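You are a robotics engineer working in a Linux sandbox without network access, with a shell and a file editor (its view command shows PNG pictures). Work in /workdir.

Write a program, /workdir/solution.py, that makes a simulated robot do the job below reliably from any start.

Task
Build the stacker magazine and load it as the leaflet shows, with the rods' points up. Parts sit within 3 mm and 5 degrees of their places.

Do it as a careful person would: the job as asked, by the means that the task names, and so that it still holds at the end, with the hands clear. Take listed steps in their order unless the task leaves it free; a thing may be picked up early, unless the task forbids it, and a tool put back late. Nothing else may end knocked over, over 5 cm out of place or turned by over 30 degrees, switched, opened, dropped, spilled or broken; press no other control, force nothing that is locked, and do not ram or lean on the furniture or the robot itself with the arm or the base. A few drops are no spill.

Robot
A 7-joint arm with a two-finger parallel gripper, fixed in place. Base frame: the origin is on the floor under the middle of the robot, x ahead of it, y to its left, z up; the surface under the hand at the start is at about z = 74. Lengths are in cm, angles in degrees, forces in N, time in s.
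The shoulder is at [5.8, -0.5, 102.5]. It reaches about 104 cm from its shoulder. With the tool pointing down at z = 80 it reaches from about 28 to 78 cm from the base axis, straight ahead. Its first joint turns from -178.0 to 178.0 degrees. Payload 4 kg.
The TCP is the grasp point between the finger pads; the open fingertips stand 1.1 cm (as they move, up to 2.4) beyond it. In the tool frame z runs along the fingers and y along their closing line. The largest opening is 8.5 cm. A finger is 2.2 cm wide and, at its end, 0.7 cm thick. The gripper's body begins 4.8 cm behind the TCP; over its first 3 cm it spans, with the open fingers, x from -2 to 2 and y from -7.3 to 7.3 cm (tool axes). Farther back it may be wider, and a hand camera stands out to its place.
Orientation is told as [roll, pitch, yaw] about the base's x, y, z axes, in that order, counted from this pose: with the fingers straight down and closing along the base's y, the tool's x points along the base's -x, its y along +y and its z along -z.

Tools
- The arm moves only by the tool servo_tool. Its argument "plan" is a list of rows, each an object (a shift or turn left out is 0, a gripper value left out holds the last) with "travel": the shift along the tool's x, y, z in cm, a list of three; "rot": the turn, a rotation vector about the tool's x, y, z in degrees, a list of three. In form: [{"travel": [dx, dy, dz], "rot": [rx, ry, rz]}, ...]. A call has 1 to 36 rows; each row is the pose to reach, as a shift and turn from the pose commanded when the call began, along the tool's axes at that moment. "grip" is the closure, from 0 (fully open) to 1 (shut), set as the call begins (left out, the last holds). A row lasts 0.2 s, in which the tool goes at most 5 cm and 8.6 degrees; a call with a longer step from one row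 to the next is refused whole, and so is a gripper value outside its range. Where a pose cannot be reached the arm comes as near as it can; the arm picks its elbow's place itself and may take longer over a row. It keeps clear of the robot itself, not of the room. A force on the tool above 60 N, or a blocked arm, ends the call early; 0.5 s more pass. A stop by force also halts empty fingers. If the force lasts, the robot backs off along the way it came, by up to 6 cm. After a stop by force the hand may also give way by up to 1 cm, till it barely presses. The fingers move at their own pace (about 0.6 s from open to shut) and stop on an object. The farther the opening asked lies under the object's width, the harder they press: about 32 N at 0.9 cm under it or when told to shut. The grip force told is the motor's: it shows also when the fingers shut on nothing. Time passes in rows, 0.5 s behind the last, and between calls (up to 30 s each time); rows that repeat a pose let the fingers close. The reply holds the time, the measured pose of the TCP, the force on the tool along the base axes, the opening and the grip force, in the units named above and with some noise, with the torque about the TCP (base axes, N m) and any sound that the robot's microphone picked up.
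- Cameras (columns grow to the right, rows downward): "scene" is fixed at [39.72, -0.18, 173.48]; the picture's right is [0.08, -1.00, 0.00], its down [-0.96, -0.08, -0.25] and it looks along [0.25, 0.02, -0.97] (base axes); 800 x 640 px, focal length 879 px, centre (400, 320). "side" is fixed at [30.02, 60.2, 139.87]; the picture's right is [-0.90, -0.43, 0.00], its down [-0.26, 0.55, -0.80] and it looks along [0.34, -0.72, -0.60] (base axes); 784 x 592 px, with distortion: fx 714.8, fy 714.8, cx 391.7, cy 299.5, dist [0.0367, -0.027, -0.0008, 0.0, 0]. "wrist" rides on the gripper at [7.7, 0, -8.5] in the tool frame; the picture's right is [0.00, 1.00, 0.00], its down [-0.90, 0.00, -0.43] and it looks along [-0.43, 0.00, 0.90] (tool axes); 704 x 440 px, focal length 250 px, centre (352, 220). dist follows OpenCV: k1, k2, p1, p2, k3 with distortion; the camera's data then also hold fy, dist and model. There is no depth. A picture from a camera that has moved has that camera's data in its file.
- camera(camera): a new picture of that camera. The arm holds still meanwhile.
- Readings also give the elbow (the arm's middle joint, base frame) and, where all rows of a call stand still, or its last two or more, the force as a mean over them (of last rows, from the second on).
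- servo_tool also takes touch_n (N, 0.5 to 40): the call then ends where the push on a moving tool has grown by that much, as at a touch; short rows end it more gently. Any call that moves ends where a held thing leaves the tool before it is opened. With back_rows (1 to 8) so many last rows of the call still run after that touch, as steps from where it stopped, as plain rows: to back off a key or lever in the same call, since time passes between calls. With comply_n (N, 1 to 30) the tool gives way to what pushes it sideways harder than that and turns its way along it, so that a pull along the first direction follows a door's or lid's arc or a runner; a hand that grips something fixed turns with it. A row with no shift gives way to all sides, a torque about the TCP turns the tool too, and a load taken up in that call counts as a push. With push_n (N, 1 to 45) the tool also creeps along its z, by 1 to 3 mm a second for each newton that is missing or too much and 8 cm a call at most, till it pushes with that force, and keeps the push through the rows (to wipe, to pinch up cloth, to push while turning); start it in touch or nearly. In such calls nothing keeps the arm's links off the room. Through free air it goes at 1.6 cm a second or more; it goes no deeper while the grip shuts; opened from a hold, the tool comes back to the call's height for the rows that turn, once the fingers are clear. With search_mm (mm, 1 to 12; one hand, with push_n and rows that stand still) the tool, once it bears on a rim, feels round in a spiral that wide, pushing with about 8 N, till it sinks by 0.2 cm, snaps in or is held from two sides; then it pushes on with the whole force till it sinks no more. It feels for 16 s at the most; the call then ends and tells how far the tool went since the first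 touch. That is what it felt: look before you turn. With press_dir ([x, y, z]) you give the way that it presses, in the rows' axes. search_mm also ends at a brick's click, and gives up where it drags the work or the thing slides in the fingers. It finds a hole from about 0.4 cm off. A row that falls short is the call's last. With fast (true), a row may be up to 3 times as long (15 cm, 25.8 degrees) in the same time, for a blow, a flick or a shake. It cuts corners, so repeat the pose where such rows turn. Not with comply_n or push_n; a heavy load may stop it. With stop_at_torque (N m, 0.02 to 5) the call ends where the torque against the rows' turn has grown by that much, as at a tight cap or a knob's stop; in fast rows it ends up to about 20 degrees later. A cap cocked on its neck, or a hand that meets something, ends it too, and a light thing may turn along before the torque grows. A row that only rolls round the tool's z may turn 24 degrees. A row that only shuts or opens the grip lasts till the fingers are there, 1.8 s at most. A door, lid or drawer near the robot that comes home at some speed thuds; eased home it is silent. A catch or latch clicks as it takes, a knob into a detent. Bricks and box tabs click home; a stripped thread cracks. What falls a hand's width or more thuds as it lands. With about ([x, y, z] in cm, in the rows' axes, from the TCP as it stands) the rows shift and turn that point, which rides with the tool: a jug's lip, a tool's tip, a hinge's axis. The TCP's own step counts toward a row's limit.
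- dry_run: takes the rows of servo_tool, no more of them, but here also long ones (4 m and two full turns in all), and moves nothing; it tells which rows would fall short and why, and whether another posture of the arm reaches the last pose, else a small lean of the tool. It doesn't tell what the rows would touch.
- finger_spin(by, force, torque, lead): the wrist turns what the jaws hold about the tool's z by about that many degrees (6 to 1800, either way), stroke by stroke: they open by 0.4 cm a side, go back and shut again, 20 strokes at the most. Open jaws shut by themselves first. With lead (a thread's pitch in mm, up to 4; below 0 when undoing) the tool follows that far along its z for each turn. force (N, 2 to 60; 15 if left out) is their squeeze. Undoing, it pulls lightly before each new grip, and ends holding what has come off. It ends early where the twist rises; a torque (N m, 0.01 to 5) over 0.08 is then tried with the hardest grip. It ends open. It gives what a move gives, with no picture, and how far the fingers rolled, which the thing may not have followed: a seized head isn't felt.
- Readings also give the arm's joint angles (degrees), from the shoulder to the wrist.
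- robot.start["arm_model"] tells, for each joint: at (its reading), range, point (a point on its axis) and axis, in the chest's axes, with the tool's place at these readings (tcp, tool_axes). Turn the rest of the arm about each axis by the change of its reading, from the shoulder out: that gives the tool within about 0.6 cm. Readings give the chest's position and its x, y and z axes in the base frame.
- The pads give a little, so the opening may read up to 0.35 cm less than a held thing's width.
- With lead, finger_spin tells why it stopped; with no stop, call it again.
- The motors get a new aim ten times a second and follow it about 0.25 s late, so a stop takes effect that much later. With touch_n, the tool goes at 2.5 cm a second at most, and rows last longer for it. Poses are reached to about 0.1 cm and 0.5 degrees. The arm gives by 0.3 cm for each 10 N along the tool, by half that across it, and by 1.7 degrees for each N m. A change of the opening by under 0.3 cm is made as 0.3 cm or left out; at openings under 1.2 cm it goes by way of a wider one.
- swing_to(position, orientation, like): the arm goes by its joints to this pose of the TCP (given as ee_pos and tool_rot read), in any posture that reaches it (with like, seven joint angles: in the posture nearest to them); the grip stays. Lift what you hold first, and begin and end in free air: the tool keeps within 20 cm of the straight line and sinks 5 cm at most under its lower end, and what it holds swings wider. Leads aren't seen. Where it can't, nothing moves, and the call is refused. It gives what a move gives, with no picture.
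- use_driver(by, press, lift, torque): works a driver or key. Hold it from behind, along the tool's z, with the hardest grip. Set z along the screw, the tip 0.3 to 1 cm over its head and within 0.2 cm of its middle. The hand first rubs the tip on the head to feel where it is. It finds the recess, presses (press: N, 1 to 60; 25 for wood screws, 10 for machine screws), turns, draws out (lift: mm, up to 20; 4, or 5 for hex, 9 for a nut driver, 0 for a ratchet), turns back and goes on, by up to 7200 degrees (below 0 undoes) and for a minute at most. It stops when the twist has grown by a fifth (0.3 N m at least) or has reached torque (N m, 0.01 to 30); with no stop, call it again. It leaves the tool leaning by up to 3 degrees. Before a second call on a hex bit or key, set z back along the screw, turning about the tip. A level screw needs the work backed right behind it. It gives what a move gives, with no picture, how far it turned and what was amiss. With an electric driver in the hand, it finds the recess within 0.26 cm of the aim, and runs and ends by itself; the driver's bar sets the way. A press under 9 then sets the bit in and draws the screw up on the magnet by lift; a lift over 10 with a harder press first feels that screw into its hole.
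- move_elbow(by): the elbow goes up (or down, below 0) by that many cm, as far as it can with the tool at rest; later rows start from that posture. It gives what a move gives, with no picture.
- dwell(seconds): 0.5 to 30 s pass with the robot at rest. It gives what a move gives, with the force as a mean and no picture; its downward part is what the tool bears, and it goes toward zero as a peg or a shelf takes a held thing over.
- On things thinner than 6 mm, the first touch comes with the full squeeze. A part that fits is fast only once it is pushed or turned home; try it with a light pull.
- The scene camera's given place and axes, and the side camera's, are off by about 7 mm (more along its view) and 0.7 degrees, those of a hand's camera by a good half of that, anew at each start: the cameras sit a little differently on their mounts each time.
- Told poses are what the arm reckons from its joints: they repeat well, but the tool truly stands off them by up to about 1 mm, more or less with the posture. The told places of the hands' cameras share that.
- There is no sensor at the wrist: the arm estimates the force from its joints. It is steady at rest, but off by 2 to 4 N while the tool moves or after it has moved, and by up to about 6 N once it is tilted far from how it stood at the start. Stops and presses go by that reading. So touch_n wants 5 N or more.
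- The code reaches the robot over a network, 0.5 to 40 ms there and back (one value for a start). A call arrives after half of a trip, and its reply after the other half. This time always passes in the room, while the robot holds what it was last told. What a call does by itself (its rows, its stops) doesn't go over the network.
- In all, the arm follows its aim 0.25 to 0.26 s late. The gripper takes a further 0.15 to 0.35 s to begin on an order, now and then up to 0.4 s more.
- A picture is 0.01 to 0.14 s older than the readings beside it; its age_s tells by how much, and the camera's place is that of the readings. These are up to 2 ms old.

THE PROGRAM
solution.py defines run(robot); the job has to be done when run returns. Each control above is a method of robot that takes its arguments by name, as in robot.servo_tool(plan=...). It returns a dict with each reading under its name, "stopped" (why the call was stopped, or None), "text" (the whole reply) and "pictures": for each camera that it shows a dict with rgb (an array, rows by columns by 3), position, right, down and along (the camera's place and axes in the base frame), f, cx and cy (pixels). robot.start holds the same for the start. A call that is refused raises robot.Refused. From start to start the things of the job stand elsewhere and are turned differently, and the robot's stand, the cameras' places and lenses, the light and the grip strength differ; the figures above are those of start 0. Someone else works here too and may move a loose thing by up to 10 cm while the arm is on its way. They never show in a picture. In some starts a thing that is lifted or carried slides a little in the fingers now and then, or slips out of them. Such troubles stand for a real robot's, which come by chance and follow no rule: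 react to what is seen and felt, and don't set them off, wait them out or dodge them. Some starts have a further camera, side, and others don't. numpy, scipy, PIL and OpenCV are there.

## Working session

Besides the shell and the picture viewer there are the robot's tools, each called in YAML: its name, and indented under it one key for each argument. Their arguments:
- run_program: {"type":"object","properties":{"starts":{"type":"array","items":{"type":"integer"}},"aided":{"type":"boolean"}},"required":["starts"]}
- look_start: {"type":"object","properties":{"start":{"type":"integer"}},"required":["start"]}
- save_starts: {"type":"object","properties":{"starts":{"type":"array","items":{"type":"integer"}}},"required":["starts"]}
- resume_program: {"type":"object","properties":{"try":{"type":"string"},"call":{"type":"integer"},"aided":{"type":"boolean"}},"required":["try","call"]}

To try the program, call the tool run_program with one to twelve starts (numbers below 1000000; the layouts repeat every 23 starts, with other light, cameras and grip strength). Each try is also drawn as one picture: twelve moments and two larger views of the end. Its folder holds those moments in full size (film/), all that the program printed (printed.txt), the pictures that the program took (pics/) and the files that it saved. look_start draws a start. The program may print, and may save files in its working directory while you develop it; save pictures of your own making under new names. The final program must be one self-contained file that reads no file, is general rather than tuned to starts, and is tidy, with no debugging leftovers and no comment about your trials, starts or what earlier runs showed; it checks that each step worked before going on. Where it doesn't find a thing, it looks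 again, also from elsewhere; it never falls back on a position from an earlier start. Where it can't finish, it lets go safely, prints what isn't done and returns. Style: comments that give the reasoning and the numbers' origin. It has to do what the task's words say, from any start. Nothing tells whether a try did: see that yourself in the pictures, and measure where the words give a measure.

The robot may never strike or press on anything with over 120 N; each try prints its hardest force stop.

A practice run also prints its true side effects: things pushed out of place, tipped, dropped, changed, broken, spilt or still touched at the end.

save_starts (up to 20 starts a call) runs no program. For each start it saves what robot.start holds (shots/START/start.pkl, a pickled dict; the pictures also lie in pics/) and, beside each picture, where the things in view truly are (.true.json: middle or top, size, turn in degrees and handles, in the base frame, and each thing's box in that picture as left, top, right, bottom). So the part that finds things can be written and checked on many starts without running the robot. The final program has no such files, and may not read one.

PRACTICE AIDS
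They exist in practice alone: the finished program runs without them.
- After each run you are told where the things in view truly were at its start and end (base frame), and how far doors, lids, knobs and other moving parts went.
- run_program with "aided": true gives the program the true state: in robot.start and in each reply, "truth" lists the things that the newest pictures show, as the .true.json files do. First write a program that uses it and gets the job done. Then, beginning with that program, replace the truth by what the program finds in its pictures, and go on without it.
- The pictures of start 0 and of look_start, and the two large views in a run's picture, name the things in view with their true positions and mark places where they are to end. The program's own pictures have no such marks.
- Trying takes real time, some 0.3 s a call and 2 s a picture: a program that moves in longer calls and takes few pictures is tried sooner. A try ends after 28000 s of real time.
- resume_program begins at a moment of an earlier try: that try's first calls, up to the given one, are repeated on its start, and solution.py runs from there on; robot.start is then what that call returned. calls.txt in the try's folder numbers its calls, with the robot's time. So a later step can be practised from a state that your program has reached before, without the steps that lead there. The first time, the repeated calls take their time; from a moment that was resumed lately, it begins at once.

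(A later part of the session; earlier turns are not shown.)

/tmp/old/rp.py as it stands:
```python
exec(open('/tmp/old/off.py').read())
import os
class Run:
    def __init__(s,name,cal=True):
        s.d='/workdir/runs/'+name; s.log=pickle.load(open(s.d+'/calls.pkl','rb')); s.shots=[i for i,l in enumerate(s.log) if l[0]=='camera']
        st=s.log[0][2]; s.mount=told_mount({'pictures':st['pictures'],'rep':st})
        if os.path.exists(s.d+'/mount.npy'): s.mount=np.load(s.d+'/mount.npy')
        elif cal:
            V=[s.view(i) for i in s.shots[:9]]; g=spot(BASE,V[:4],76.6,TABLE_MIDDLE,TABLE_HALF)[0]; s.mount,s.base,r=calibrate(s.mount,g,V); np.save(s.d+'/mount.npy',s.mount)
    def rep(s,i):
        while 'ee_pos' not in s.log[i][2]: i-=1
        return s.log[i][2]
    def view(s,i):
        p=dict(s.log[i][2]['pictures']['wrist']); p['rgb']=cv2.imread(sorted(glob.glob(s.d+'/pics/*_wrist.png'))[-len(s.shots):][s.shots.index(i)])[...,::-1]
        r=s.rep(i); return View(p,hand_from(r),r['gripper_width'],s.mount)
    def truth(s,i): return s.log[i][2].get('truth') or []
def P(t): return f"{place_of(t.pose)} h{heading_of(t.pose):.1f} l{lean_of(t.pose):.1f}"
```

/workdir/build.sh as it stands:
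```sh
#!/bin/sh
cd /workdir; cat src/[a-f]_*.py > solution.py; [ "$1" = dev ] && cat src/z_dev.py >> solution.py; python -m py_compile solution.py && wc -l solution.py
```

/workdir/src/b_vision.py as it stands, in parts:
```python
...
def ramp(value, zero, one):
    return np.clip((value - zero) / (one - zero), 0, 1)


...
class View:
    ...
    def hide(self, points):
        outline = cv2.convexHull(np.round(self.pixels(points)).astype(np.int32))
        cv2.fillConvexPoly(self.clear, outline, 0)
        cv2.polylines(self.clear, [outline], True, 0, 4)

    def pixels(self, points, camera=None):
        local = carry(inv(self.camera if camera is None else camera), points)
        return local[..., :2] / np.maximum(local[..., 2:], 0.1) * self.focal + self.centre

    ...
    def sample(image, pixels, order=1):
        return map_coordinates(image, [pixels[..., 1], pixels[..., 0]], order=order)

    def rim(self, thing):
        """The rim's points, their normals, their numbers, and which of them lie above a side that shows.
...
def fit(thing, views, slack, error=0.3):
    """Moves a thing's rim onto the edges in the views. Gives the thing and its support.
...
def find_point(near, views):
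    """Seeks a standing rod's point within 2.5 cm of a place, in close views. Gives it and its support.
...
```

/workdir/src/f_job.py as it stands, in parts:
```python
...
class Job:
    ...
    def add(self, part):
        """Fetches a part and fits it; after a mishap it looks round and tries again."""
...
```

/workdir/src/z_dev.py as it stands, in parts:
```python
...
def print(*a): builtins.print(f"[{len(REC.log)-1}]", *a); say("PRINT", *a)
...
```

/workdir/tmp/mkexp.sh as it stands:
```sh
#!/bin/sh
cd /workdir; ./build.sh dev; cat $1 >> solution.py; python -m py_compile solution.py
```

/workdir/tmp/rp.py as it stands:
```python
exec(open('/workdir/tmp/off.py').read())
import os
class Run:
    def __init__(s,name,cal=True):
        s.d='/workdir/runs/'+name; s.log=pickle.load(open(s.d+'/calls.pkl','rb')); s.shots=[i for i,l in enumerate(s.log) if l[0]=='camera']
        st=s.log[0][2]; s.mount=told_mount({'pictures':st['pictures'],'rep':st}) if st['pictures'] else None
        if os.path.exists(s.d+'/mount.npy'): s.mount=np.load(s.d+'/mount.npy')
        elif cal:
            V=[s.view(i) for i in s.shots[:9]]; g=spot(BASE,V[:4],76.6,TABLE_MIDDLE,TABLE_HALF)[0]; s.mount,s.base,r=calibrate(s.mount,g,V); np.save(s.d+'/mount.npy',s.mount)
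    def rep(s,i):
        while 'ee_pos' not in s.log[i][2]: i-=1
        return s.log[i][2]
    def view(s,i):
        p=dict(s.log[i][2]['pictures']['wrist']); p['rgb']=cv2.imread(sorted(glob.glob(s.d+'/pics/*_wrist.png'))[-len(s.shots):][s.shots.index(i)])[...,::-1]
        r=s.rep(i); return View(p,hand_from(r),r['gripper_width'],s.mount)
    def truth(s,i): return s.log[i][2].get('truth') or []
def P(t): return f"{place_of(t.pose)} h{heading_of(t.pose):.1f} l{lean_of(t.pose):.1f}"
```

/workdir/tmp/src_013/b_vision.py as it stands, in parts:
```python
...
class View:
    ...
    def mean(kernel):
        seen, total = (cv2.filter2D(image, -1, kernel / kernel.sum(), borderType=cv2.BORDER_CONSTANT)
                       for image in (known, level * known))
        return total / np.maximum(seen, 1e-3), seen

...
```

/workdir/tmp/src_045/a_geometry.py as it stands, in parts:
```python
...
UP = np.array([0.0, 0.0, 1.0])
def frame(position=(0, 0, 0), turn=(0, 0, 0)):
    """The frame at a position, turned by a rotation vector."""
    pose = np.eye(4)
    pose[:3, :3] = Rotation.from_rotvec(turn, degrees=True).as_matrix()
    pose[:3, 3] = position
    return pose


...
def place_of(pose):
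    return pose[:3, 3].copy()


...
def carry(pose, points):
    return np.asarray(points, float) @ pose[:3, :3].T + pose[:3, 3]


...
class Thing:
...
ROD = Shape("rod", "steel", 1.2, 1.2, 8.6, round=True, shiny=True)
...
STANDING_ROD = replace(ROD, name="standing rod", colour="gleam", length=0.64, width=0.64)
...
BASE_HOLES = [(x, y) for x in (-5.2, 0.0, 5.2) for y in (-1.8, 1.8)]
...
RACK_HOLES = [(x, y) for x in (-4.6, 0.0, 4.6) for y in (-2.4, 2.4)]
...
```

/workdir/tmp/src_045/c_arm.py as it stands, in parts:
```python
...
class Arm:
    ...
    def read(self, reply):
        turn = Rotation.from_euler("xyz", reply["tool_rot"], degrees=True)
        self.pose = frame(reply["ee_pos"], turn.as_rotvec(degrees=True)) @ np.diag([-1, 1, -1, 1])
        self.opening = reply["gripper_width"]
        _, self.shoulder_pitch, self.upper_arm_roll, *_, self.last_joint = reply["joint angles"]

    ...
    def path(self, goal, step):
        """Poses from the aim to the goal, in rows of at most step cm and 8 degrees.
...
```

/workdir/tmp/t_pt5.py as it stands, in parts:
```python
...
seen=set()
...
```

resume_program:
  try: "046_start4012"
  call: 217

```text
start 4012: the program ran to its end; ended at 597 s after 76 calls; force stops 0; side effects: none; picture: runs/048_start4012/film.png
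truly, at the start (base frame, cm): guide rod middle [65.6, 35.5, 78.9], turned -59.0 degrees; guide rod middle [68.0, 31.6, 78.9], turned -59.0 degrees; guide rod middle [70.4, 27.6, 78.9], turned -59.0 degrees; guide rod middle [69.7, 38.0, 78.9], turned -59.0 degrees; guide rod middle [72.1, 34.1, 78.9], turned -59.0 degrees; guide rod middle [74.5, 30.1, 78.9], turned -59.0 degrees; lift plate middle [54.4, 0.8, 75.6], turned -93.0 degrees; sawn slug middle [53.0, 21.3, 75.0], turned -42.0 degrees; sawn slug middle [77.6, 5.7, 75.0], turned -43.0 degrees; spacer disc middle [70.9, -10.5, 75.6], turned -69.0 degrees; sawn slug middle [44.0, 4.9, 75.0], turned -78.0 degrees; sawn slug middle [60.1, -14.9, 75.0], turned -179.0 degrees; spacer disc middle [73.9, -18.3, 75.6], turned -69.0 degrees; pad rest middle [72.4, -14.4, 74.6], turned -69.0 degrees; magazine base middle [64.5, 10.0, 75.3], turned -90.0 degrees
truly, at the end (base frame, cm): guide rod middle [66.3, 15.2, 79.1], turned -75.0 degrees; guide rod middle [66.3, 10.0, 79.1], turned -13.0 degrees; guide rod middle [66.3, 4.8, 79.1], turned -47.0 degrees; guide rod middle [62.7, 15.2, 79.1], turned -2.0 degrees; guide rod middle [62.7, 10.0, 79.1], turned -42.0 degrees; guide rod middle [62.7, 4.8, 79.1], turned -60.0 degrees; lift plate middle [54.4, 0.8, 75.6], turned -93.0 degrees; sawn slug middle [53.0, 21.3, 75.0], turned -42.0 degrees; sawn slug middle [77.6, 5.7, 75.0], turned -43.0 degrees; spacer disc middle [70.9, -10.5, 75.6], turned -69.0 degrees; sawn slug middle [44.0, 4.9, 75.0], turned -78.0 degrees; sawn slug middle [60.1, -14.9, 75.0], turned -179.0 degrees; spacer disc middle [73.9, -18.3, 75.6], turned -69.0 degrees; magazine base middle [64.5, 10.0, 75.3], turned -90.0 degrees;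 pad rest middle [72.4, -14.4, 74.6], turned -69.0 degrees; rod block middle [70.1, 32.8, 75.5], turned -59.0 degrees
[8] resumed; looking again
```

```bash
cd /workdir; sh tmp/mkexp.sh tmp/exp_cock.py
```

```text
1813 solution.py
```

run_program:
  starts: [4012,4009,2992,4003]
  aided: true

```text
start 4012: the program ran to its end; ended at 708 s after 366 calls; force stops 0; side effects: none; picture: runs/049_start4012/film.png
truly, at the start (base frame, cm): guide rod middle [65.6, 35.5, 78.9], turned -59.0 degrees; guide rod middle [68.0, 31.6, 78.9], turned -59.0 degrees; guide rod middle [70.4, 27.6, 78.9], turned -59.0 degrees; guide rod middle [69.7, 38.0, 78.9], turned -59.0 degrees; guide rod middle [72.1, 34.1, 78.9], turned -59.0 degrees; guide rod middle [74.5, 30.1, 78.9], turned -59.0 degrees; lift plate middle [54.4, 0.8, 75.6], turned -93.0 degrees; sawn slug middle [53.0, 21.3, 75.0], turned -42.0 degrees; sawn slug middle [77.6, 5.7, 75.0], turned -43.0 degrees; spacer disc middle [70.9, -10.5, 75.6], turned -69.0 degrees; sawn slug middle [44.0, 4.9, 75.0], turned -78.0 degrees; sawn slug middle [60.1, -14.9, 75.0], turned -179.0 degrees; spacer disc middle [73.9, -18.3, 75.6], turned -69.0 degrees; pad rest middle [72.4, -14.4, 74.6], turned -69.0 degrees; magazine base middle [64.5, 10.0, 75.3], turned -90.0 degrees
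truly, at the end (base frame, cm): guide rod middle [66.3, 15.2, 79.1], turned -23.0 degrees; guide rod middle [66.3, 10.0, 79.1], turned -20.0 degrees; guide rod middle [66.3, 4.8, 79.1], turned -48.0 degrees; guide rod middle [62.7, 15.2, 79.1], turned -75.0 degrees; guide rod middle [62.7, 10.0, 79.1], turned -43.0 degrees; guide rod middle [62.7, 4.8, 79.1], turned -60.0 degrees; lift plate middle [54.4, 0.8, 75.6], turned -93.0 degrees; sawn slug middle [53.0, 21.3, 75.0], turned -42.0 degrees; sawn slug middle [77.6, 5.7, 75.0], turned -43.0 degrees; spacer disc middle [70.9, -10.5, 75.6], turned -69.0 degrees; sawn slug middle [44.0, 4.9, 75.0], turned -78.0 degrees; sawn slug middle [60.1, -14.9, 75.0], turned -179.0 degrees; spacer disc middle [73.9, -18.3, 75.6], turned -69.0 degrees; magazine base middle [64.5, 10.0, 75.3], turned -90.0 degrees; pad rest middle [72.4, -14.4, 74.6], turned -69.0 degrees; leaflet middle [95.6, 15.9, 87.3], turned -97.0 degrees
[38] let go; looking again
[97] let go; looking again
[157] let go; looking again
[192] let go; looking again
[272] let go; looking again
[324] the dropped rod is not seen well; looking again
[364] The magazine is built and loaded.

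start 4009: the program ran to its end; ended at 1289 s after 527 calls; force stops 0; side effects: none; picture: runs/049_start4009/film.png
truly, at the start (base frame, cm): guide rod middle [59.8, 36.7, 78.9], turned -89.0 degrees; guide rod middle [59.9, 32.1, 78.9], turned -89.0 degrees; guide rod middle [59.9, 27.5, 78.9], turned -89.0 degrees; guide rod middle [64.6, 36.7, 78.9], turned -89.0 degrees; guide rod middle [64.7, 32.1, 78.9], turned -89.0 degrees; guide rod middle [64.7, 27.5, 78.9], turned -89.0 degrees; lift plate middle [54.6, 12.3, 75.2], turned 53.0 degrees; sawn slug middle [53.2, -3.1, 75.0], turned -15.0 degrees; sawn slug middle [81.9, 13.4, 75.0], turned 83.0 degrees; spacer disc middle [76.5, -10.0, 75.6], turned -62.0 degrees; sawn slug middle [65.8, -11.5, 75.0], turned -83.0 degrees; sawn slug middle [60.5, -27.2, 75.0], turned 45.0 degrees; spacer disc middle [80.4, -17.4, 75.6], turned -62.0 degrees; plate rest middle [57.0, 9.9, 74.6], turned -91.0 degrees; magazine base middle [69.5, 10.0, 75.3], turned -90.0 degrees
truly, at the end (base frame, cm): guide rod middle [67.7, 15.2, 79.1], turned -105.0 degrees; guide rod middle [71.3, 10.0, 79.1], turned -90.0 degrees; guide rod middle [71.3, 15.2, 79.1], turned -120.0 degrees; guide rod middle [67.1, 3.8, 80.4], turned -118.0 degrees; guide rod middle [67.7, 10.0, 79.1], turned -150.0 degrees; guide rod middle [71.3, 4.8, 79.1], turned -104.0 degrees; lift plate middle [54.6, 12.3, 75.2], turned 53.0 degrees; sawn slug middle [53.2, -3.1, 75.0], turned -15.0 degrees; sawn slug middle [81.9, 13.4, 75.0], turned 83.0 degrees; spacer disc middle [76.5, -10.0, 75.6], turned -62.0 degrees; sawn slug middle [65.8, -11.5, 75.0], turned -83.0 degrees; sawn slug middle [60.5, -27.2, 75.0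], turned 45.0 degrees; spacer disc middle [80.4, -17.4, 75.6], turned -62.0 degrees; plate rest middle [57.0, 9.9, 74.6], turned -91.0 degrees; magazine base middle [69.5, 10.0, 75.3], turned -90.0 degrees
[40] let go; looking again
[180] let go; looking again
[216] the dropped rod is not seen well; looking again
[243] the dropped rod is not seen well; looking again
[278] the dropped rod is not seen well; looking again
[305] the dropped rod is not seen well; looking again
[340] the dropped rod is not seen well; looking again
[367] the dropped rod is not seen well; looking again
[402] the dropped rod is not seen well; looking again
[429] the dropped rod is not seen well; looking again
[464] the dropped rod is not seen well; looking again
[491] the dropped rod is not seen well; looking again
[526] the dropped rod is not seen well; looking again
[526] Stopped: a rod could not be fitted. Not fitted: rod.

start 2992: the program ran to its end; ended at 700 s after 350 calls; force stops 0; side effects: none; picture: runs/049_start2992/film.png
truly, at the start (base frame, cm): guide rod middle [59.0, 36.0, 78.9], turned -122.0 degrees; guide rod middle [56.6, 32.1, 78.9], turned -122.0 degrees; guide rod middle [54.1, 28.2, 78.9], turned -122.0 degrees; guide rod middle [63.1, 33.5, 78.9], turned -122.0 degrees; guide rod middle [60.6, 29.6, 78.9], turned -122.0 degrees; guide rod middle [58.2, 25.7, 78.9], turned -122.0 degrees; lift plate middle [41.0, 7.0, 75.6], turned -97.0 degrees; sawn slug middle [40.4, -11.6, 75.0], turned 46.0 degrees; sawn slug middle [51.7, -12.5, 75.0], turned -56.0 degrees; spacer disc middle [63.1, -5.9, 75.6], turned -97.0 degrees; sawn slug middle [38.9, -24.3, 75.0], turned -172.0 degrees; sawn slug middle [57.8, -28.6, 75.0], turned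 -119.0 degrees; spacer disc middle [62.1, -14.2, 75.6], turned -97.0 degrees; plate rest middle [41.0, 7.0, 74.6], turned -97.0 degrees; magazine base middle [54.5, 10.0, 75.3], turned -90.0 degrees; rod block middle [58.6, 30.9, 75.5], turned -122.0 degrees
truly, at the end (base frame, cm): guide rod middle [52.7, 10.0, 79.1], turned -135.0 degrees; guide rod middle [56.3, 4.8, 79.1], turned -90.0 degrees; guide rod middle [56.2, 15.3, 79.1], turned -105.0 degrees; guide rod middle [52.7, 4.8, 79.1], turned -145.0 degrees; guide rod middle [52.7, 15.2, 79.1], turned -134.0 degrees; guide rod middle [56.3, 10.0, 79.1], turned -105.0 degrees; lift plate middle [41.0, 7.0, 75.6], turned -97.0 degrees; sawn slug middle [40.4, -11.6, 75.0], turned 46.0 degrees; sawn slug middle [51.7, -12.5, 75.0], turned -56.0 degrees; spacer disc middle [63.1, -5.9, 75.6], turned -97.0 degrees; sawn slug middle [38.9, -24.3, 75.0], turned -172.0 degrees; sawn slug middle [57.8, -28.6, 75.0], turned -119.0 degrees; spacer disc middle [62.1, -14.2, 75.6], turned -97.0 degrees; magazine base middle [54.5, 10.0, 75.3], turned -90.0 degrees; plate rest middle [41.0, 7.0, 74.6], turned -97.0 degrees; pad rest middle [62.6, -10.0, 74.6], turned -97.0 degrees
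[40] let go; looking again
[80] let go; looking again
[120] let go; looking again
[160] let go; looking again
[200] let go; looking again
[348] The magazine is built and loaded.

start 4003: the program ran to its end; ended at 1299 s after 603 calls; force stops 0; side effects: none; picture: runs/049_start4003/film.png
truly, at the start (base frame, cm): guide rod middle [59.0, 36.0, 78.9], turned -101.0 degrees; guide rod middle [58.1, 31.5, 78.9], turned -101.0 degrees; guide rod middle [57.2, 27.0, 78.9], turned -101.0 degrees; guide rod middle [63.7, 35.1, 78.9], turned -101.0 degrees; guide rod middle [62.8, 30.6, 78.9], turned -101.0 degrees; guide rod middle [61.9, 26.1, 78.9], turned -101.0 degrees; lift plate middle [72.2, 2.9, 74.4], turned -78.0 degrees; sawn slug middle [42.4, -13.8, 75.0], turned -49.0 degrees; sawn slug middle [41.6, -25.6, 75.0], turned 93.0 degrees; spacer disc middle [60.9, -18.7, 75.6], turned -101.0 degrees; sawn slug middle [51.5, -15.3, 75.0], turned 45.0 degrees; sawn slug middle [72.8, -18.6, 75.0], turned 24.0 degrees; spacer disc middle [59.3, -27.0, 75.6], turned -101.0 degrees; plate rest middle [47.5, 5.0, 74.6], turned -90.0 degrees; magazine base middle [59.5, 5.0, 75.3], turned -90.0 degrees; rod block middle [60.4, 31.1, 75.5], turned -101.0 degrees
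truly, at the end (base frame, cm): guide rod middle [57.7, 10.2, 79.1], turned 72.0 degrees; guide rod middle [61.3, 5.0, 79.1], turned -90.0 degrees; guide rod middle [61.3, 10.2, 79.1], turned -133.0 degrees; guide rod middle [57.7, -0.2, 79.1], turned -135.0 degrees; guide rod middle [57.7, 5.0, 79.1], turned -19.0 degrees; guide rod middle [61.3, -0.2, 79.1], turned -142.0 degrees; lift plate middle [72.2, 2.9, 74.4], turned -78.0 degrees; sawn slug middle [42.4, -13.8, 75.0], turned -49.0 degrees; sawn slug middle [41.6, -25.6, 75.0], turned 93.0 degrees; spacer disc middle [60.9, -18.7, 75.6], turned -101.0 degrees; sawn slug middle [51.5, -15.3, 75.0], turned 45.0 degrees; sawn slug middle [72.8, -18.6, 75.0], turned 24.0 degrees; spacer disc middle [59.3, -27.0, 75.6], turned -101.0 degrees; magazine base middle [59.5, 5.0, 75.3], turned -90.0 degrees; plate rest middle [47.5, 5.0, 74.6], turned -90.0 degrees; pad rest middle [60.1, -22.8, 74.6], turned -101.0 degrees
[40] let go; looking again
[68] the dropped rod is not seen well; looking again
[115] let go; looking again
[164] let go; looking again
[199] let go; looking again
[228] let go; looking again
[256] the dropped rod is not seen well; looking again
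[445] the rod is not found in its place; looking again
[601] The magazine is built and loaded.
```

```bash
cd /workdir; grep -n "" runs/049_start4009/log.txt | sed -n '/let go/,$p' | awk -F: '$1>60' | cut -c1-200 | head -50; grep -h "not seen" -B4 runs/049_start4012/log.txt runs/049_start4003/log.txt | cut -c1-200
```

```text
61:[166  329] settle rod@[ 0.  -1.8  6.8]h0l0.0 -> True 
62:[166  329] choose  -> rod@[64.66 36.71 83.17]h-90l0.0 
63:[169  333] refresh rod block@[62.28 32.07 76.97]h-90l0.0 -> True sup 0.94 TRUE [62.3, 32.1, 75.5] y-89.0 t0
64:[173  340] take  -> None w1.18
65:[177  351] INJ rod [67.71  4.82 76.57] 14.874317888194746
66:[180  354] STATE [([67.1, 3.8, 80.4], 16)]
67:[180  354] PRINT let go; looking again
68:[190  367] NOW [([67.1, 3.8, 80.4], 16)]
69:[190  367] look_round  -> (., ., ., .) 
70:[190  367] take_stock  -> None 0 slots [1, 0, 0, 0]()
71:[195  407] feel_height [67.7   4.79 83.37] -> 82.55 
72:[195  407] settle rod@[ 5.2 -1.8  6.8]h0l0.0 -> False 
73:[201  412] look_into_hole rod@[ 5.2 -1.8  6.8]h0l0.0 -> None (lift plate@[54.63 12.25 75.5 ]h-128l4.8)
74:[209  422] NOW [([67.1, 3.8, 80.4], 16)]
75:[209  422] look_round  -> (., ., ., .) 
76:[209  422] take_stock  -> None 0 slots [0, 0, 0, 0](standing rod@[46.18 -0.12 82.57]h0l0.0)
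77:[209  422] choose  -> standing rod@[46.18 -0.12 82.57]h0l0.0 
78:[216  459] PRINT the dropped rod is not seen well; looking again
79:[225  470] NOW [([67.1, 3.8, 80.4], 16)]
80:[225  470] look_round  -> (., ., ., .) 
81:[225  470] take_stock  -> None 0 slots [0, 0, 0, 0](standing rod@[46.68 28.58 82.57]h0l0.0)
82:[230  510] feel_height [67.77  4.84 83.37] -> 82.56 
83:[230  510] settle rod@[ 5.2 -1.8  6.8]h0l0.0 -> False 
84:[236  514] look_into_hole rod@[ 5.2 -1.8  6.8]h0l0.0 -> None (lift plate@[54.66 12.26 75.51]h-128l5.0)
85:[236  514] choose  -> standing rod@[46.68 28.58 82.57]h0l0.0 
86:[243  521] PRINT the dropped rod is not seen well; looking again
87:[252  534] NOW [([67.1, 3.8, 80.4], 16)]
88:[252  534] look_round  -> (., ., ., .) 
89:[252  534] take_stock  -> None 0 slots [1, 0, 0, 0]()
90:[257  573] feel_height [67.73  4.8  83.37] -> 82.69 
91:[257  573] settle rod@[ 5.2 -1.8  6.8]h0l0.0 -> False 
92:[263  578] look_into_hole rod@[ 5.2 -1.8  6.8]h0l0.0 -> None (lift plate@[54.67 12.27 75.48]h-128l4.7)
93:[271  588] NOW [([67.1, 3.8, 80.4], 16)]
94:[271  588] look_round  -> (., ., ., .) 
95:[271  588] take_stock  -> None 0 slots [0, 0, 0, 0](standing rod@[46.18 -0.12 82.57]h0l0.0)
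96:[271  588] choose  -> standing rod@[46.18 -0.12 82.57]h0l0.0 
97:[278  625] PRINT the dropped rod is not seen well; looking again
98:[287  636] NOW [([67.1, 3.8, 80.4], 16)]
99:[287  636] look_round  -> (., ., ., .) 
100:[287  636] take_stock  -> None 0 slots [0, 0, 0, 0](standing rod@[46.68 28.48 82.57]h0l0.0)
101:[292  676] feel_height [67.74  4.82 83.37] -> 82.62 
102:[292  676] settle rod@[ 5.2 -1.8  6.8]h0l0.0 -> False 
103:[298  681] look_into_hole rod@[ 5.2 -1.8  6.8]h0l0.0 -> None (lift plate@[54.65 12.24 75.54]h-128l5.2)
104:[298  681] choose  -> standing rod@[46.68 28.48 82.57]h0l0.0 
105:[305  688] PRINT the dropped rod is not seen well; looking again
106:[314  700] NOW [([67.1, 3.8, 80.4], 16)]
107:[314  700] look_round  -> (., ., ., .) 
108:[314  700] take_stock  -> None 0 slots [1, 0, 0, 0]()
109:[319  740] feel_height [67.7   4.79 83.37] -> 82.64 
110:[319  740] settle rod@[ 5.2 -1.8  6.8]h0l0.0 -> False 
[310  617] insert [62.73  9.99 82.1 ]h0l0.2 -> True [62.74 10.   82.14]h0l0.0
[317  628] feel_height [62.71  9.99 83.4 ] -> 83.37 
[317  628] settle rod@[ 0.  -1.8  6.8]h0l0.0 -> True 
[317  628] choose  -> fallen rod@[68.14 16.07 77.24]h-133l29.4 
[324  633] PRINT the dropped rod is not seen well; looking again
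--
[ 55  126] feel_height [61.28 10.28 83.36] -> 82.58 
[ 55  126] settle rod@[-5.2  1.8  6.8]h0l0.0 -> False 
[ 61  130] look_into_hole rod@[-5.2  1.8  6.8]h0l0.0 -> None (lift plate@[72.18  2.94 74.76]h-78l0.0)
[ 61  130] choose  -> standing rod@[67.38 -6.02 82.56]h0l0.0 
[ 68  137] PRINT the dropped rod is not seen well; looking again
--
[243  562] feel_height [57.68 10.32 83.36] -> 82.67 
[243  562] settle rod@[-5.2 -1.8  6.8]h0l0.0 -> False 
[249  566] look_into_hole rod@[-5.2 -1.8  6.8]h0l0.0 -> None (lift plate@[72.08  2.94 74.64]h-78l5.9)
[249  566] choose  -> standing rod@[67.38 -5.92 82.56]h0l0.0 
[256  573] PRINT the dropped rod is not seen well; looking again
```

```bash
cd /workdir; cat > tmp/cock.py <<'E'
exec(open('/workdir/tmp/rp.py').read())
R=Run('049_start4009')
true=np.array([67.1,3.8,80.4]); foot=np.array([67.7,4.8,76.25]); ax=(true-foot)/norm(true-foot); pt=true+4.3*ax; print(pt)
rows=[]
for sh in ([197,199,201],[232,234,236]):
    V=[R.view(i) for i in sh]
    near=np.array([67.7,4.8,84.57])
    for v in V:
        for p in [(71.3,15.2),(71.3,10),(71.3,4.8),(67.7,15.2),(67.7,10)]: v.hide(carry(frame((*p,83.4)),ROD.rim()[0]))
    f,s=find_point(near,V); print(f,s)
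    t,s=fit(Thing(STANDING_ROD,frame(pt)),V,(1,1,0.3,0,0,0),0.3); print('from truth',place_of(t.pose),s)
    cs=[]
    for v in V:
        u=v.pixels(pt).astype(int); im=v.rgb[...,::-1].astype('u1'); print(u)
        x0,y0=max(u[0]-60,0),max(u[1]-60,0); c=cv2.resize(im[y0:y0+120,x0:x0+120],None,fx=3.5,fy=3.5,interpolation=cv2.INTER_CUBIC)
        w=(v.pixels(f)-(x0,y0)+.5)*3.5; cv2.circle(c,tuple(w.astype(int)),3,(255,0,255),-1); cs.append(cv2.resize(c,(420,420)))
    rows.append(np.hstack(cs))
cv2.imwrite('/workdir/tmp/m.png',np.vstack(rows))
E
python tmp/cock.py
```

```text
[66.5   2.8  84.54]
[65.95  7.24 86.  ] 0.043578160615336224
from truth [66.56  2.76 84.61] 0.3247140211465453
[265 130]
[515 161]
[395 132]
[66.01  4.87 86.24] 0.024122196120804656
from truth [66.57  2.76 84.41] 0.4009296876300014
[266 132]
[515 161]
[395 135]
```

View /workdir/tmp/m.png

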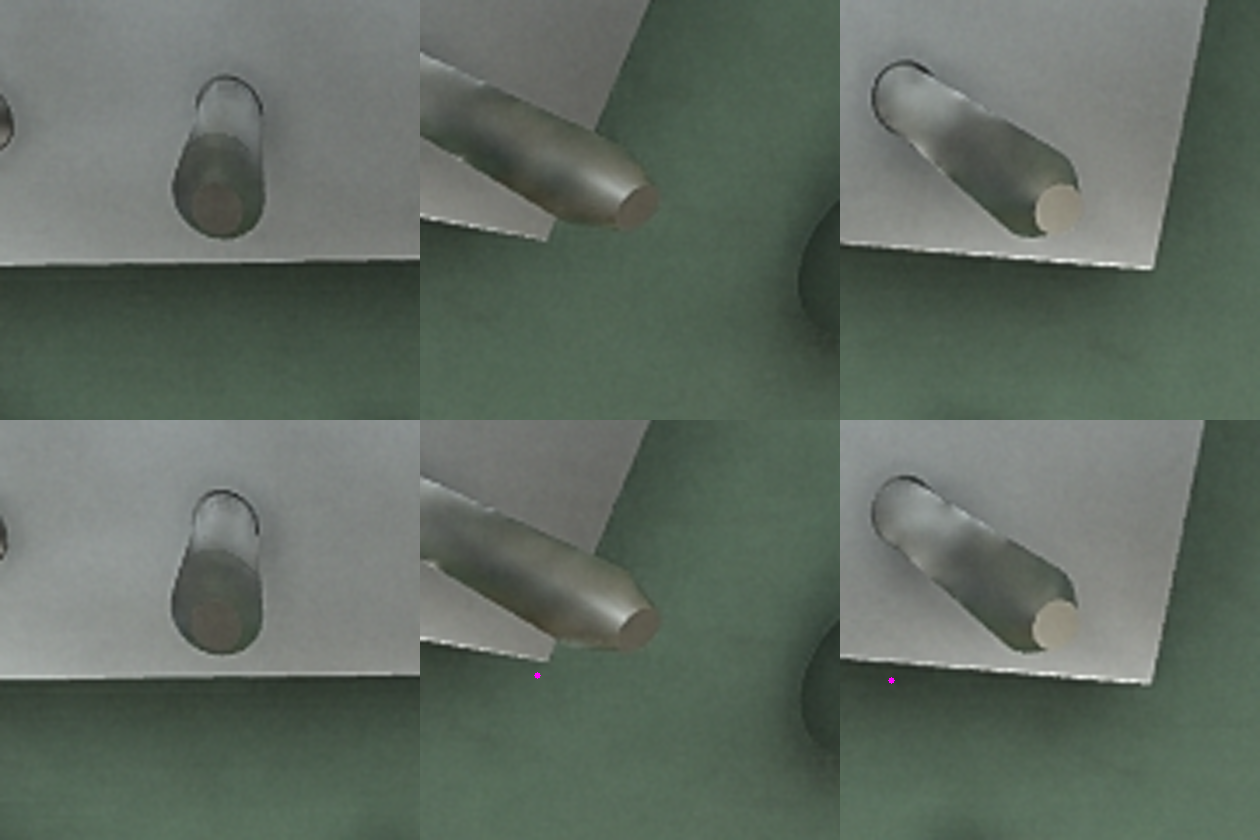

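```bash
cd /workdir; cat > tmp/ds_pt2.py <<'E'
# close looks (triples) with the true point of a cocked rod near them, or none
exec(open('/workdir/tmp/rp.py').read())
import re
out=[]; seen=set()
for d in sorted(glob.glob('/workdir/runs/04[0-9]_start*')):
    name=os.path.basename(d)
    if not os.path.exists(d+'/calls.pkl') or name[:3] in ('042','043','045'): continue
    txt=open(d+'/log.txt').read(); R=Run(name); last=None
    mb=re.findall(r'base@\[([^\]]*)\]h(-?\d+)',txt)
    if not mb: mb=re.findall(r'base@\[([^\]]*)\]h(-?\d+)',open('/workdir/runs/'+{'041':'040_start2004'}.get(name[:3],'046_start4012')+'/log.txt').read())
    base=frame(np.array(mb[1][0].split(),float),float(mb[1][1])*UP)
    racks=re.findall(r'rod block@\[([^\]]*)\]h(-?\d+)',txt)
    holes=[carry(base,(*h,-0.35)) for h in BASE_HOLES]
    if racks: holes+=[carry(frame(np.array(racks[-1][0].split(),float),float(racks[-1][1])*UP),(*h,-0.35)) for h in RACK_HOLES]
    for l in txt.split('\n'):
        m=re.match(r'\[\s*(\d+)\s+\d+\] (choose  -> (\w+)|examine rod@|PRINT the dropped rod is not seen well|look_into_hole)',l)
        if not m: continue
        if m[3]: last=m[3]; continue
        if 'not seen' in l and last!='standing': continue
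        i=int(m[1]); sh=[k for k in R.shots if i-5<k<=i]
        if len(sh)!=3 or (name,sh[0]) in seen: continue
        seen.add((name,sh[0]))
        V=[R.view(k) for k in sh]
        if name[:3]=='047' and abs(V[0].hand[0,3]-V[1].hand[0,3])>8: continue
        near=np.r_[V[-1].camera[:2,3],max(V[-1].hand[2,3]-3.6,82.6)]
        T=[t for k in sh for t in R.truth(k) if t['name']=='guide rod']
        if name[:3] in('046','047','048'):
            T=[dict(centre=[62.0,9.6,80.4],tilt=11)]+[dict(centre=[*p,79.1],tilt=0) for p in [(66.3,15.2),(66.3,10),(66.3,4.8),(62.7,15.2)]]
        true=None
        for t in T:
            c=np.array(t['centre'])
            if 2<t['tilt']<25 and 80<c[2]<81.2:
                h=min(holes,key=lambda h:abs(norm(c[:2]-h[:2])-4.3*np.sin(np.radians(t['tilt'])))); p=c+4.3*(c-h)/norm(c-h)
                if norm(p[:2]-near[:2])<4.5: true=p
        known=list({(*t['centre'][:2],t['centre'][2]+4.3) for t in T if t['tilt']<=2 and 78.85<t['centre'][2]<79.15})
        key=(name,tuple(np.round(near/2)),None if true is None else tuple(np.round(true)))
        if key in seen: continue
        seen.add(key); out.append((name,sh,near,true,known))
pickle.dump(out,open('/workdir/tmp/ds_pt2.pkl','wb'))
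print(len(out),sum(o[3] is not None for o in out))
cs=[]
for name,sh,near,true,known in out:
    if true is None: continue
    R=Run(name); col=[]
    for k in sh:
        v=R.view(k); u=v.pixels(true).astype(int); im=cv2.copyMakeBorder(v.rgb[...,::-1].astype('u1'),200,200,200,200,0)
        col.append(cv2.resize(im[u[1]+176:u[1]+224,u[0]+176:u[0]+224],(88,88),interpolation=cv2.INTER_CUBIC))
    cs.append(np.vstack(col+[np.zeros((8,88,3),'u1')]))
while len(cs)%18: cs.append(0*cs[0])
cv2.imwrite('/workdir/tmp/m.png',np.vstack([np.hstack(cs[k:k+18]) for k in range(0,len(cs),18)]))
E
python tmp/ds_pt2.py
```

```text
54 36
```

View /workdir/tmp/m.png

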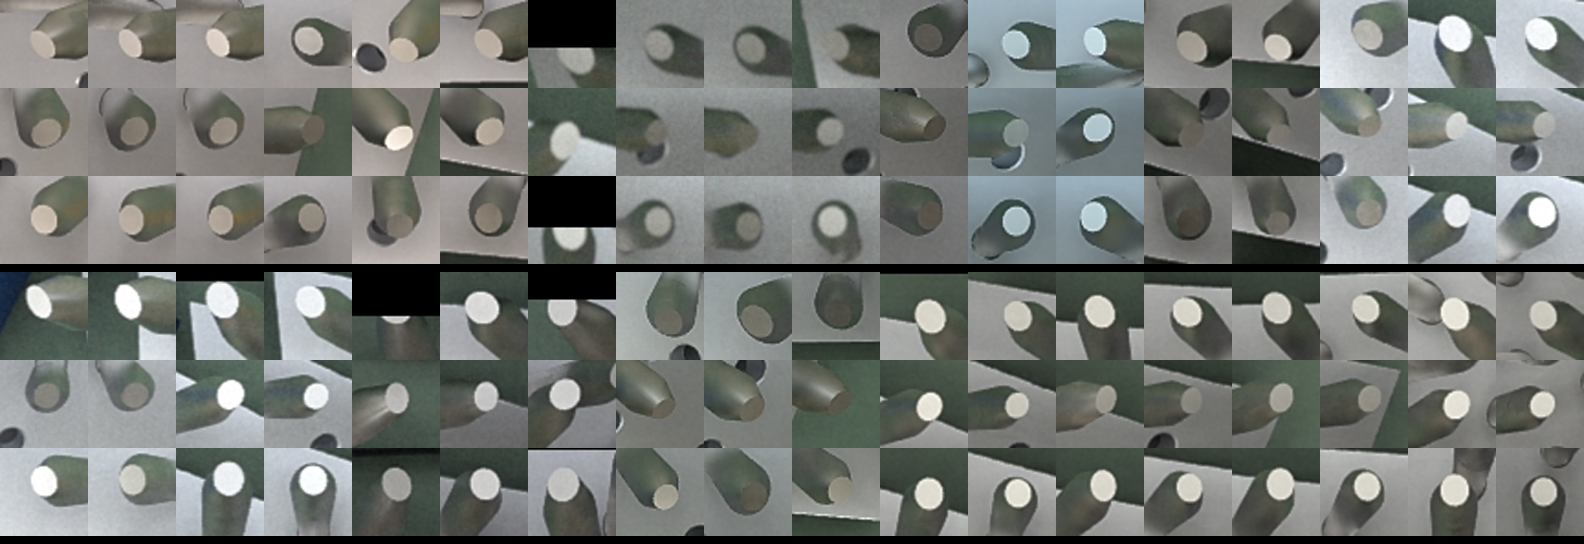

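```bash
cd /workdir; cat > tmp/t_pt6.py <<'E'
exec(open('/workdir/tmp/rp.py').read())
D=pickle.load(open('/workdir/tmp/ds_pt2.pkl','rb'))
def red_map(v):
    r,g,b=np.log(cv2.GaussianBlur(v.rgb,(0,0),0.9)+4).transpose(2,0,1)
    m=r-g; return m-np.median(m[(v.colours['table']>0.9)&(v.clear>0)])
FL=replace(STANDING_ROD,colour='flat')
def variants(near,views):
    shifts = np.arange(-2.5, 2.51, 0.1)
    places = near + np.array(list(product(shifts, shifts, shifts[::2])))
    S={k:0.0 for k in 'ABCD'}
    for view in views:
        rings = [view.pixels(places[:, None] + radius * ROD.rim()[1][::4]) for radius in (0.2, 0.44)]
        cl=view.sample(view.clear, rings[0])
        f,a=(view.sample(view.colours["gleam"], ring) for ring in rings)
        fr,ar=(view.sample(view.red, ring) for ring in rings)
        fm,frm=f.mean(1,keepdims=True),fr.mean(1,keepdims=True)
        A=(np.minimum(abs(a-fm),0.15)*cl).mean(1)-2*np.minimum(f.std(1),0.1)
        Bb=(np.clip(frm-ar,-0.03,0.06)*cl).mean(1)-np.minimum(fr.std(1),0.06)
        S['A']+=A; S['B']+=Bb; S['C']+=A+3*Bb; S['D']+=A+6*Bb
    res={}; cache={}
    for k in S:
        j=int(np.argmax(S[k]))
        if j not in cache: cache[j]=[fit(Thing(sh, frame(places[j])), views, (1, 1, 0.3, 0, 0, 0), 0.15) for sh in (STANDING_ROD,FL)]
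        res[k]=cache[j]
    return res
part=int(sys.argv[1])
for name,sh,near,true,known in D[part::2]:
    R=Run(name); V=[R.view(i) for i in sh]
    for v in V:
        v.red=red_map(v); v.colours['flat']=ramp(v.red,0.1,0.3)
        for p in known: v.hide(carry(frame(p),ROD.rim()[0]))
    def rep(near,true):
        r=variants(near,V)
        return ' '.join(f"{k}:{'-' if true is None else 'ok' if norm(place_of(g[1][0].pose)-true)<0.35 else 'XX'} {g[0][1]:.2f} {g[1][1]:.2f}" for k,g in r.items())
    out=f"{name[:3]}_{name[9:]} {sh[0]:3d} "+rep(near,true)
    if true is not None:
        out+=' red '+str(np.array([v.sample(v.red,v.pixels(true[None]))[0] for v in V]))
        for v in V: v.hide(carry(frame(true),1.5*ROD.rim()[0]))
        out+=" NEG "+rep(true+(0,-4.5,0),None).replace(':-',':')
    print(out,flush=True)
E
python tmp/t_pt6.py 0 > tmp/o1.txt & python tmp/t_pt6.py 1 > tmp/o2.txt; wait; sort tmp/o1.txt tmp/o2.txt
```

```text
040_2004  93 A:ok 0.76 0.75 B:ok 0.76 0.75 C:ok 0.76 0.75 D:ok 0.76 0.75 red [0.18 0.19 0.18] NEG A: 0.00 0.17 B: 0.14 0.10 C: 0.15 0.00 D: 0.14 0.10
040_2004 114 A:ok 0.85 0.84 B:ok 0.85 0.84 C:ok 0.85 0.84 D:ok 0.85 0.84 red [0.18 0.2  0.18] NEG A: 0.01 0.00 B: 0.14 0.11 C: 0.16 0.00 D: 0.16 0.00
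041_2004  13 A:ok 0.86 0.86 B:ok 0.86 0.86 C:ok 0.86 0.86 D:ok 0.86 0.86 red [0.18 0.18 0.18] NEG A: 0.03 0.21 B: 0.14 0.10 C: 0.15 0.00 D: 0.15 0.00
044_2004  99 A:ok 0.79 0.80 B:ok 0.79 0.80 C:ok 0.79 0.80 D:ok 0.79 0.80 red [0.16 0.2  0.18] NEG A: 0.15 0.10 B: 0.00 0.18 C: 0.14 0.00 D: 0.00 0.18
044_2004 133 A:ok 0.94 0.94 B:ok 0.94 0.94 C:ok 0.94 0.94 D:ok 0.94 0.94 red [0.18 0.17 0.18] NEG A: 0.00 0.00 B: 0.00 0.21 C: 0.18 0.13 D: 0.18 0.13
044_2004 241 A:ok 0.94 0.96 B:ok 0.94 0.96 C:ok 0.94 0.96 D:ok 0.94 0.96 red [0.18 0.19 0.19] NEG A: 0.07 0.00 B: 0.20 0.19 C: 0.20 0.19 D: 0.20 0.19
044_2991  65 A:XX 0.08 0.00 B:XX 0.22 0.23 C:XX 0.22 0.22 D:XX 0.22 0.22 red [0.   0.16 0.  ] NEG A: 0.00 0.00 B: 0.06 0.09 C: 0.09 0.04 D: 0.06 0.09
044_2991 103 A:ok 0.95 0.95 B:ok 0.95 0.95 C:ok 0.95 0.95 D:ok 0.95 0.95 red [0.17 0.18 0.17] NEG A: 0.10 0.00 B: 0.18 0.00 C: 0.19 0.00 D: 0.18 0.00
044_2991 174 A:ok 0.77 0.77 B:ok 0.77 0.77 C:ok 0.77 0.77 D:ok 0.77 0.77 red [0.18 0.19 0.16] NEG A: 0.00 0.00 B: 0.22 0.06 C: 0.09 0.06 D: 0.22 0.13
044_2991 215 A:ok 0.86 0.86 B:ok 0.86 0.86 C:ok 0.86 0.86 D:ok 0.86 0.86 red [0.18 0.17 0.16] NEG A: 0.00 0.17 B: 0.07 0.06 C: 0.14 0.08 D: 0.13 0.09
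044_3002 331 A:ok 0.60 0.81 B:ok 0.60 0.81 C:ok 0.60 0.81 D:ok 0.60 0.81 red [0.19 0.21 0.21] NEG A: 0.02 0.16 B: 0.17 0.11 C: 0.18 0.14 D: 0.18 0.14
044_3011  84 A:ok 1.00 0.94 B:ok 1.00 0.94 C:ok 1.00 0.94 D:ok 1.00 0.94 red [0.14 0.17 0.14] NEG A: 0.03 0.00 B: 0.14 0.17 C: 0.17 0.13 D: 0.14 0.17
044_3011 126 A:ok 0.79 0.76 B:XX 0.17 0.00 C:ok 0.79 0.76 D:ok 0.79 0.76 red [0.15 0.14 0.15] NEG A: 0.00 0.00 B: 0.14 0.12 C: 0.15 0.10 D: 0.15 0.10
046_4012 241 A:- 0.00 0.00 B:- 0.05 0.05 C:- 0.05 0.05 D:- 0.05 0.05
046_4012 279 A:- 0.04 0.03 B:- 0.05 0.05 C:- 0.04 0.04 D:- 0.04 0.04
046_4012 317 A:- 0.03 0.03 B:- 0.04 0.04 C:- 0.05 0.05 D:- 0.05 0.05
046_4012 431 A:- 0.04 0.04 B:- 0.06 0.06 C:- 0.05 0.05 D:- 0.05 0.05
046_4012 507 A:- 0.00 0.00 B:- 0.05 0.05 C:- 0.05 0.05 D:- 0.05 0.05
047_4012  32 A:- 0.00 0.00 B:- 0.04 0.03 C:- 0.04 0.03 D:- 0.04 0.05
047_4012  76 A:- 0.00 0.00 B:- 0.05 0.05 C:- 0.04 0.04 D:- 0.03 0.04
047_4012 103 A:ok 0.50 0.63 B:ok 0.50 0.63 C:ok 0.50 0.63 D:ok 0.50 0.63 red [0.19 0.2  0.21] NEG A: 0.04 0.00 B: 0.20 0.20 C: 0.20 0.20 D: 0.20 0.20
047_4012 138 A:- 0.04 0.04 B:- 0.04 0.04 C:- 0.04 0.04 D:- 0.04 0.04
047_4012 402 A:- 0.05 0.05 B:- 0.04 0.04 C:- 0.04 0.05 D:- 0.05 0.04
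048_4012  25 A:ok 0.77 0.79 B:ok 0.77 0.79 C:ok 0.77 0.79 D:ok 0.77 0.79 red [0.18 0.19 0.19] NEG A: 0.04 0.00 B: 0.18 0.18 C: 0.23 0.24 D: 0.23 0.24
049_2992  57 A:ok 0.70 0.69 B:ok 0.70 0.69 C:ok 0.70 0.69 D:ok 0.70 0.69 red [0.17 0.2  0.19] NEG A: 0.12 0.06 B: 0.25 0.27 C: 0.16 0.13 D: 0.21 0.23
049_2992  97 A:ok 0.83 0.83 B:ok 0.83 0.83 C:ok 0.83 0.83 D:ok 0.83 0.83 red [0.17 0.18 0.17] NEG A: 0.06 0.00 B: 0.20 0.17 C: 0.15 0.12 D: 0.21 0.16
049_2992 104 A:ok 0.82 0.82 B:ok 0.82 0.82 C:ok 0.82 0.82 D:ok 0.82 0.82 red [0.17 0.18 0.18] NEG A: 0.02 0.00 B: 0.24 0.23 C: 0.25 0.21 D: 0.24 0.23
049_2992 137 A:ok 0.73 0.73 B:ok 0.73 0.73 C:ok 0.73 0.73 D:ok 0.73 0.73 red [0.15 0.18 0.17] NEG A: 0.05 0.00 B: 0.16 0.19 C: 0.16 0.19 D: 0.16 0.19
049_2992 144 A:ok 0.82 0.82 B:ok 0.82 0.82 C:ok 0.82 0.82 D:ok 0.82 0.82 red [0.16 0.18 0.17] NEG A: 0.15 0.00 B: 0.15 0.17 C: 0.15 0.17 D: 0.15 0.17
049_2992 177 A:- 0.04 0.00 B:- 0.18 0.22 C:- 0.22 0.16 D:- 0.26 0.13
049_2992 184 A:- 0.68 0.66 B:- 0.68 0.66 C:- 0.68 0.66 D:- 0.68 0.66
049_2992 216 A:ok 0.82 0.82 B:ok 0.82 0.82 C:ok 0.82 0.82 D:ok 0.82 0.82 red [0.17 0.18 0.16] NEG A: 0.03 0.00 B: 0.23 0.22 C: 0.20 0.16 D: 0.20 0.16
049_2992 223 A:ok 0.88 0.89 B:ok 0.88 0.89 C:ok 0.88 0.89 D:ok 0.88 0.89 red [0.14 0.17 0.16] NEG A: 0.08 0.00 B: 0.10 0.09 C: 0.22 0.22 D: 0.22 0.22
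049_4003  57 A:XX 0.03 0.00 B:XX 0.10 0.11 C:XX 0.21 0.00 D:XX 0.21 0.00 red [0.16 0.16 0.16] NEG A: 0.03 0.00 B: 0.14 0.07 C: 0.12 0.05 D: 0.14 0.07
049_4003  64 A:- 0.04 0.00 B:- 0.17 0.10 C:- 0.15 0.11 D:- 0.15 0.11
049_4003  99 A:ok 0.78 0.78 B:ok 0.78 0.78 C:ok 0.78 0.78 D:ok 0.78 0.78 red [0.16 0.16 0.16] NEG A: 0.00 0.10 B: 0.10 0.06 C: 0.14 0.10 D: 0.14 0.10
049_4003 181 A:- 0.01 0.00 B:- 0.15 0.09 C:- 0.14 0.09 D:- 0.14 0.09
049_4003 245 A:XX 0.06 0.00 B:XX 0.10 0.26 C:XX 0.19 0.20 D:XX 0.19 0.19 red [0.16 0.15 0.16] NEG A: 0.00 0.10 B: 0.14 0.00 C: 0.11 0.00 D: 0.11 0.00
049_4003 462 A:- 0.03 0.00 B:- 0.17 0.17 C:- 0.18 0.19 D:- 0.18 0.19
049_4009  57 A:XX 0.11 0.09 B:ok 0.68 0.68 C:ok 0.68 0.68 D:ok 0.68 0.68 red [0.19 0.21 0.21] NEG A: 0.00 0.09 B: 0.15 0.14 C: 0.13 0.13 D: 0.15 0.14
049_4009  64 A:ok 0.55 0.64 B:ok 0.55 0.64 C:ok 0.55 0.64 D:ok 0.55 0.64 red [0.2  0.22 0.22] NEG A: 0.00 0.08 B: 0.14 0.15 C: 0.14 0.15 D: 0.14 0.15
049_4009 197 A:XX 0.00 0.00 B:ok 0.32 0.54 C:ok 0.32 0.54 D:ok 0.32 0.54 red [0.2  0.22 0.21] NEG A: 0.00 0.00 B: 0.17 0.17 C: 0.16 0.17 D: 0.16 0.17
049_4009 212 A:- 0.00 0.00 B:- 0.04 0.04 C:- 0.04 0.04 D:- 0.04 0.04
049_4009 239 A:- 0.04 0.04 B:- 0.05 0.04 C:- 0.03 0.03 D:- 0.03 0.03
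049_4012  54 A:ok 0.93 0.93 B:ok 0.93 0.93 C:ok 0.93 0.93 D:ok 0.93 0.93 red [0.17 0.17 0.17] NEG A: 0.03 0.00 B: 0.17 0.16 C: 0.18 0.15 D: 0.18 0.15
049_4012  61 A:ok 1.00 1.00 B:ok 1.00 1.00 C:ok 1.00 1.00 D:ok 1.00 1.00 red [0.16 0.16 0.17] NEG A: 0.08 0.20 B: 0.05 0.08 C: 0.17 0.16 D: 0.07 0.08
049_4012 114 A:ok 0.82 0.82 B:ok 0.82 0.82 C:ok 0.82 0.82 D:ok 0.82 0.82 red [0.17 0.17 0.16] NEG A: 0.03 0.00 B: 0.15 0.13 C: 0.20 0.15 D: 0.20 0.15
049_4012 121 A:ok 0.88 0.88 B:ok 0.88 0.88 C:ok 0.88 0.88 D:ok 0.88 0.88 red [0.17 0.17 0.16] NEG A: 0.02 0.00 B: 0.17 0.18 C: 0.19 0.15 D: 0.16 0.14
049_4012 174 A:- 0.00 0.00 B:- 0.16 0.16 C:- 0.15 0.17 D:- 0.15 0.17
049_4012 209 A:ok 0.91 0.91 B:ok 0.91 0.91 C:ok 0.91 0.91 D:ok 0.91 0.91 red [0.17 0.17 0.17] NEG A: 0.02 0.00 B: 0.00 0.15 C: 0.17 0.16 D: 0.17 0.16
049_4012 216 A:ok 0.87 0.87 B:ok 0.87 0.87 C:ok 0.87 0.87 D:ok 0.87 0.87 red [0.17 0.17 0.17] NEG A: 0.00 0.00 B: 0.11 0.11 C: 0.15 0.15 D: 0.15 0.15
049_4012 288 A:ok 0.93 0.93 B:XX 0.16 0.17 C:ok 0.93 0.93 D:ok 0.93 0.93 red [0.17 0.17 0.17] NEG A: 0.01 0.32 B: 0.10 0.07 C: 0.09 0.12 D: 0.10 0.07
049_4012 295 A:ok 1.00 1.00 B:XX 0.14 0.10 C:ok 1.00 1.00 D:ok 1.00 1.00 red [0.16 0.17 0.17] NEG A: 0.14 0.14 B: 0.18 0.19 C: 0.14 0.10 D: 0.16 0.14
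049_4012 340 A:- 0.00 0.14 B:- 0.18 0.18 C:- 0.20 0.21 D:- 0.20 0.21
```

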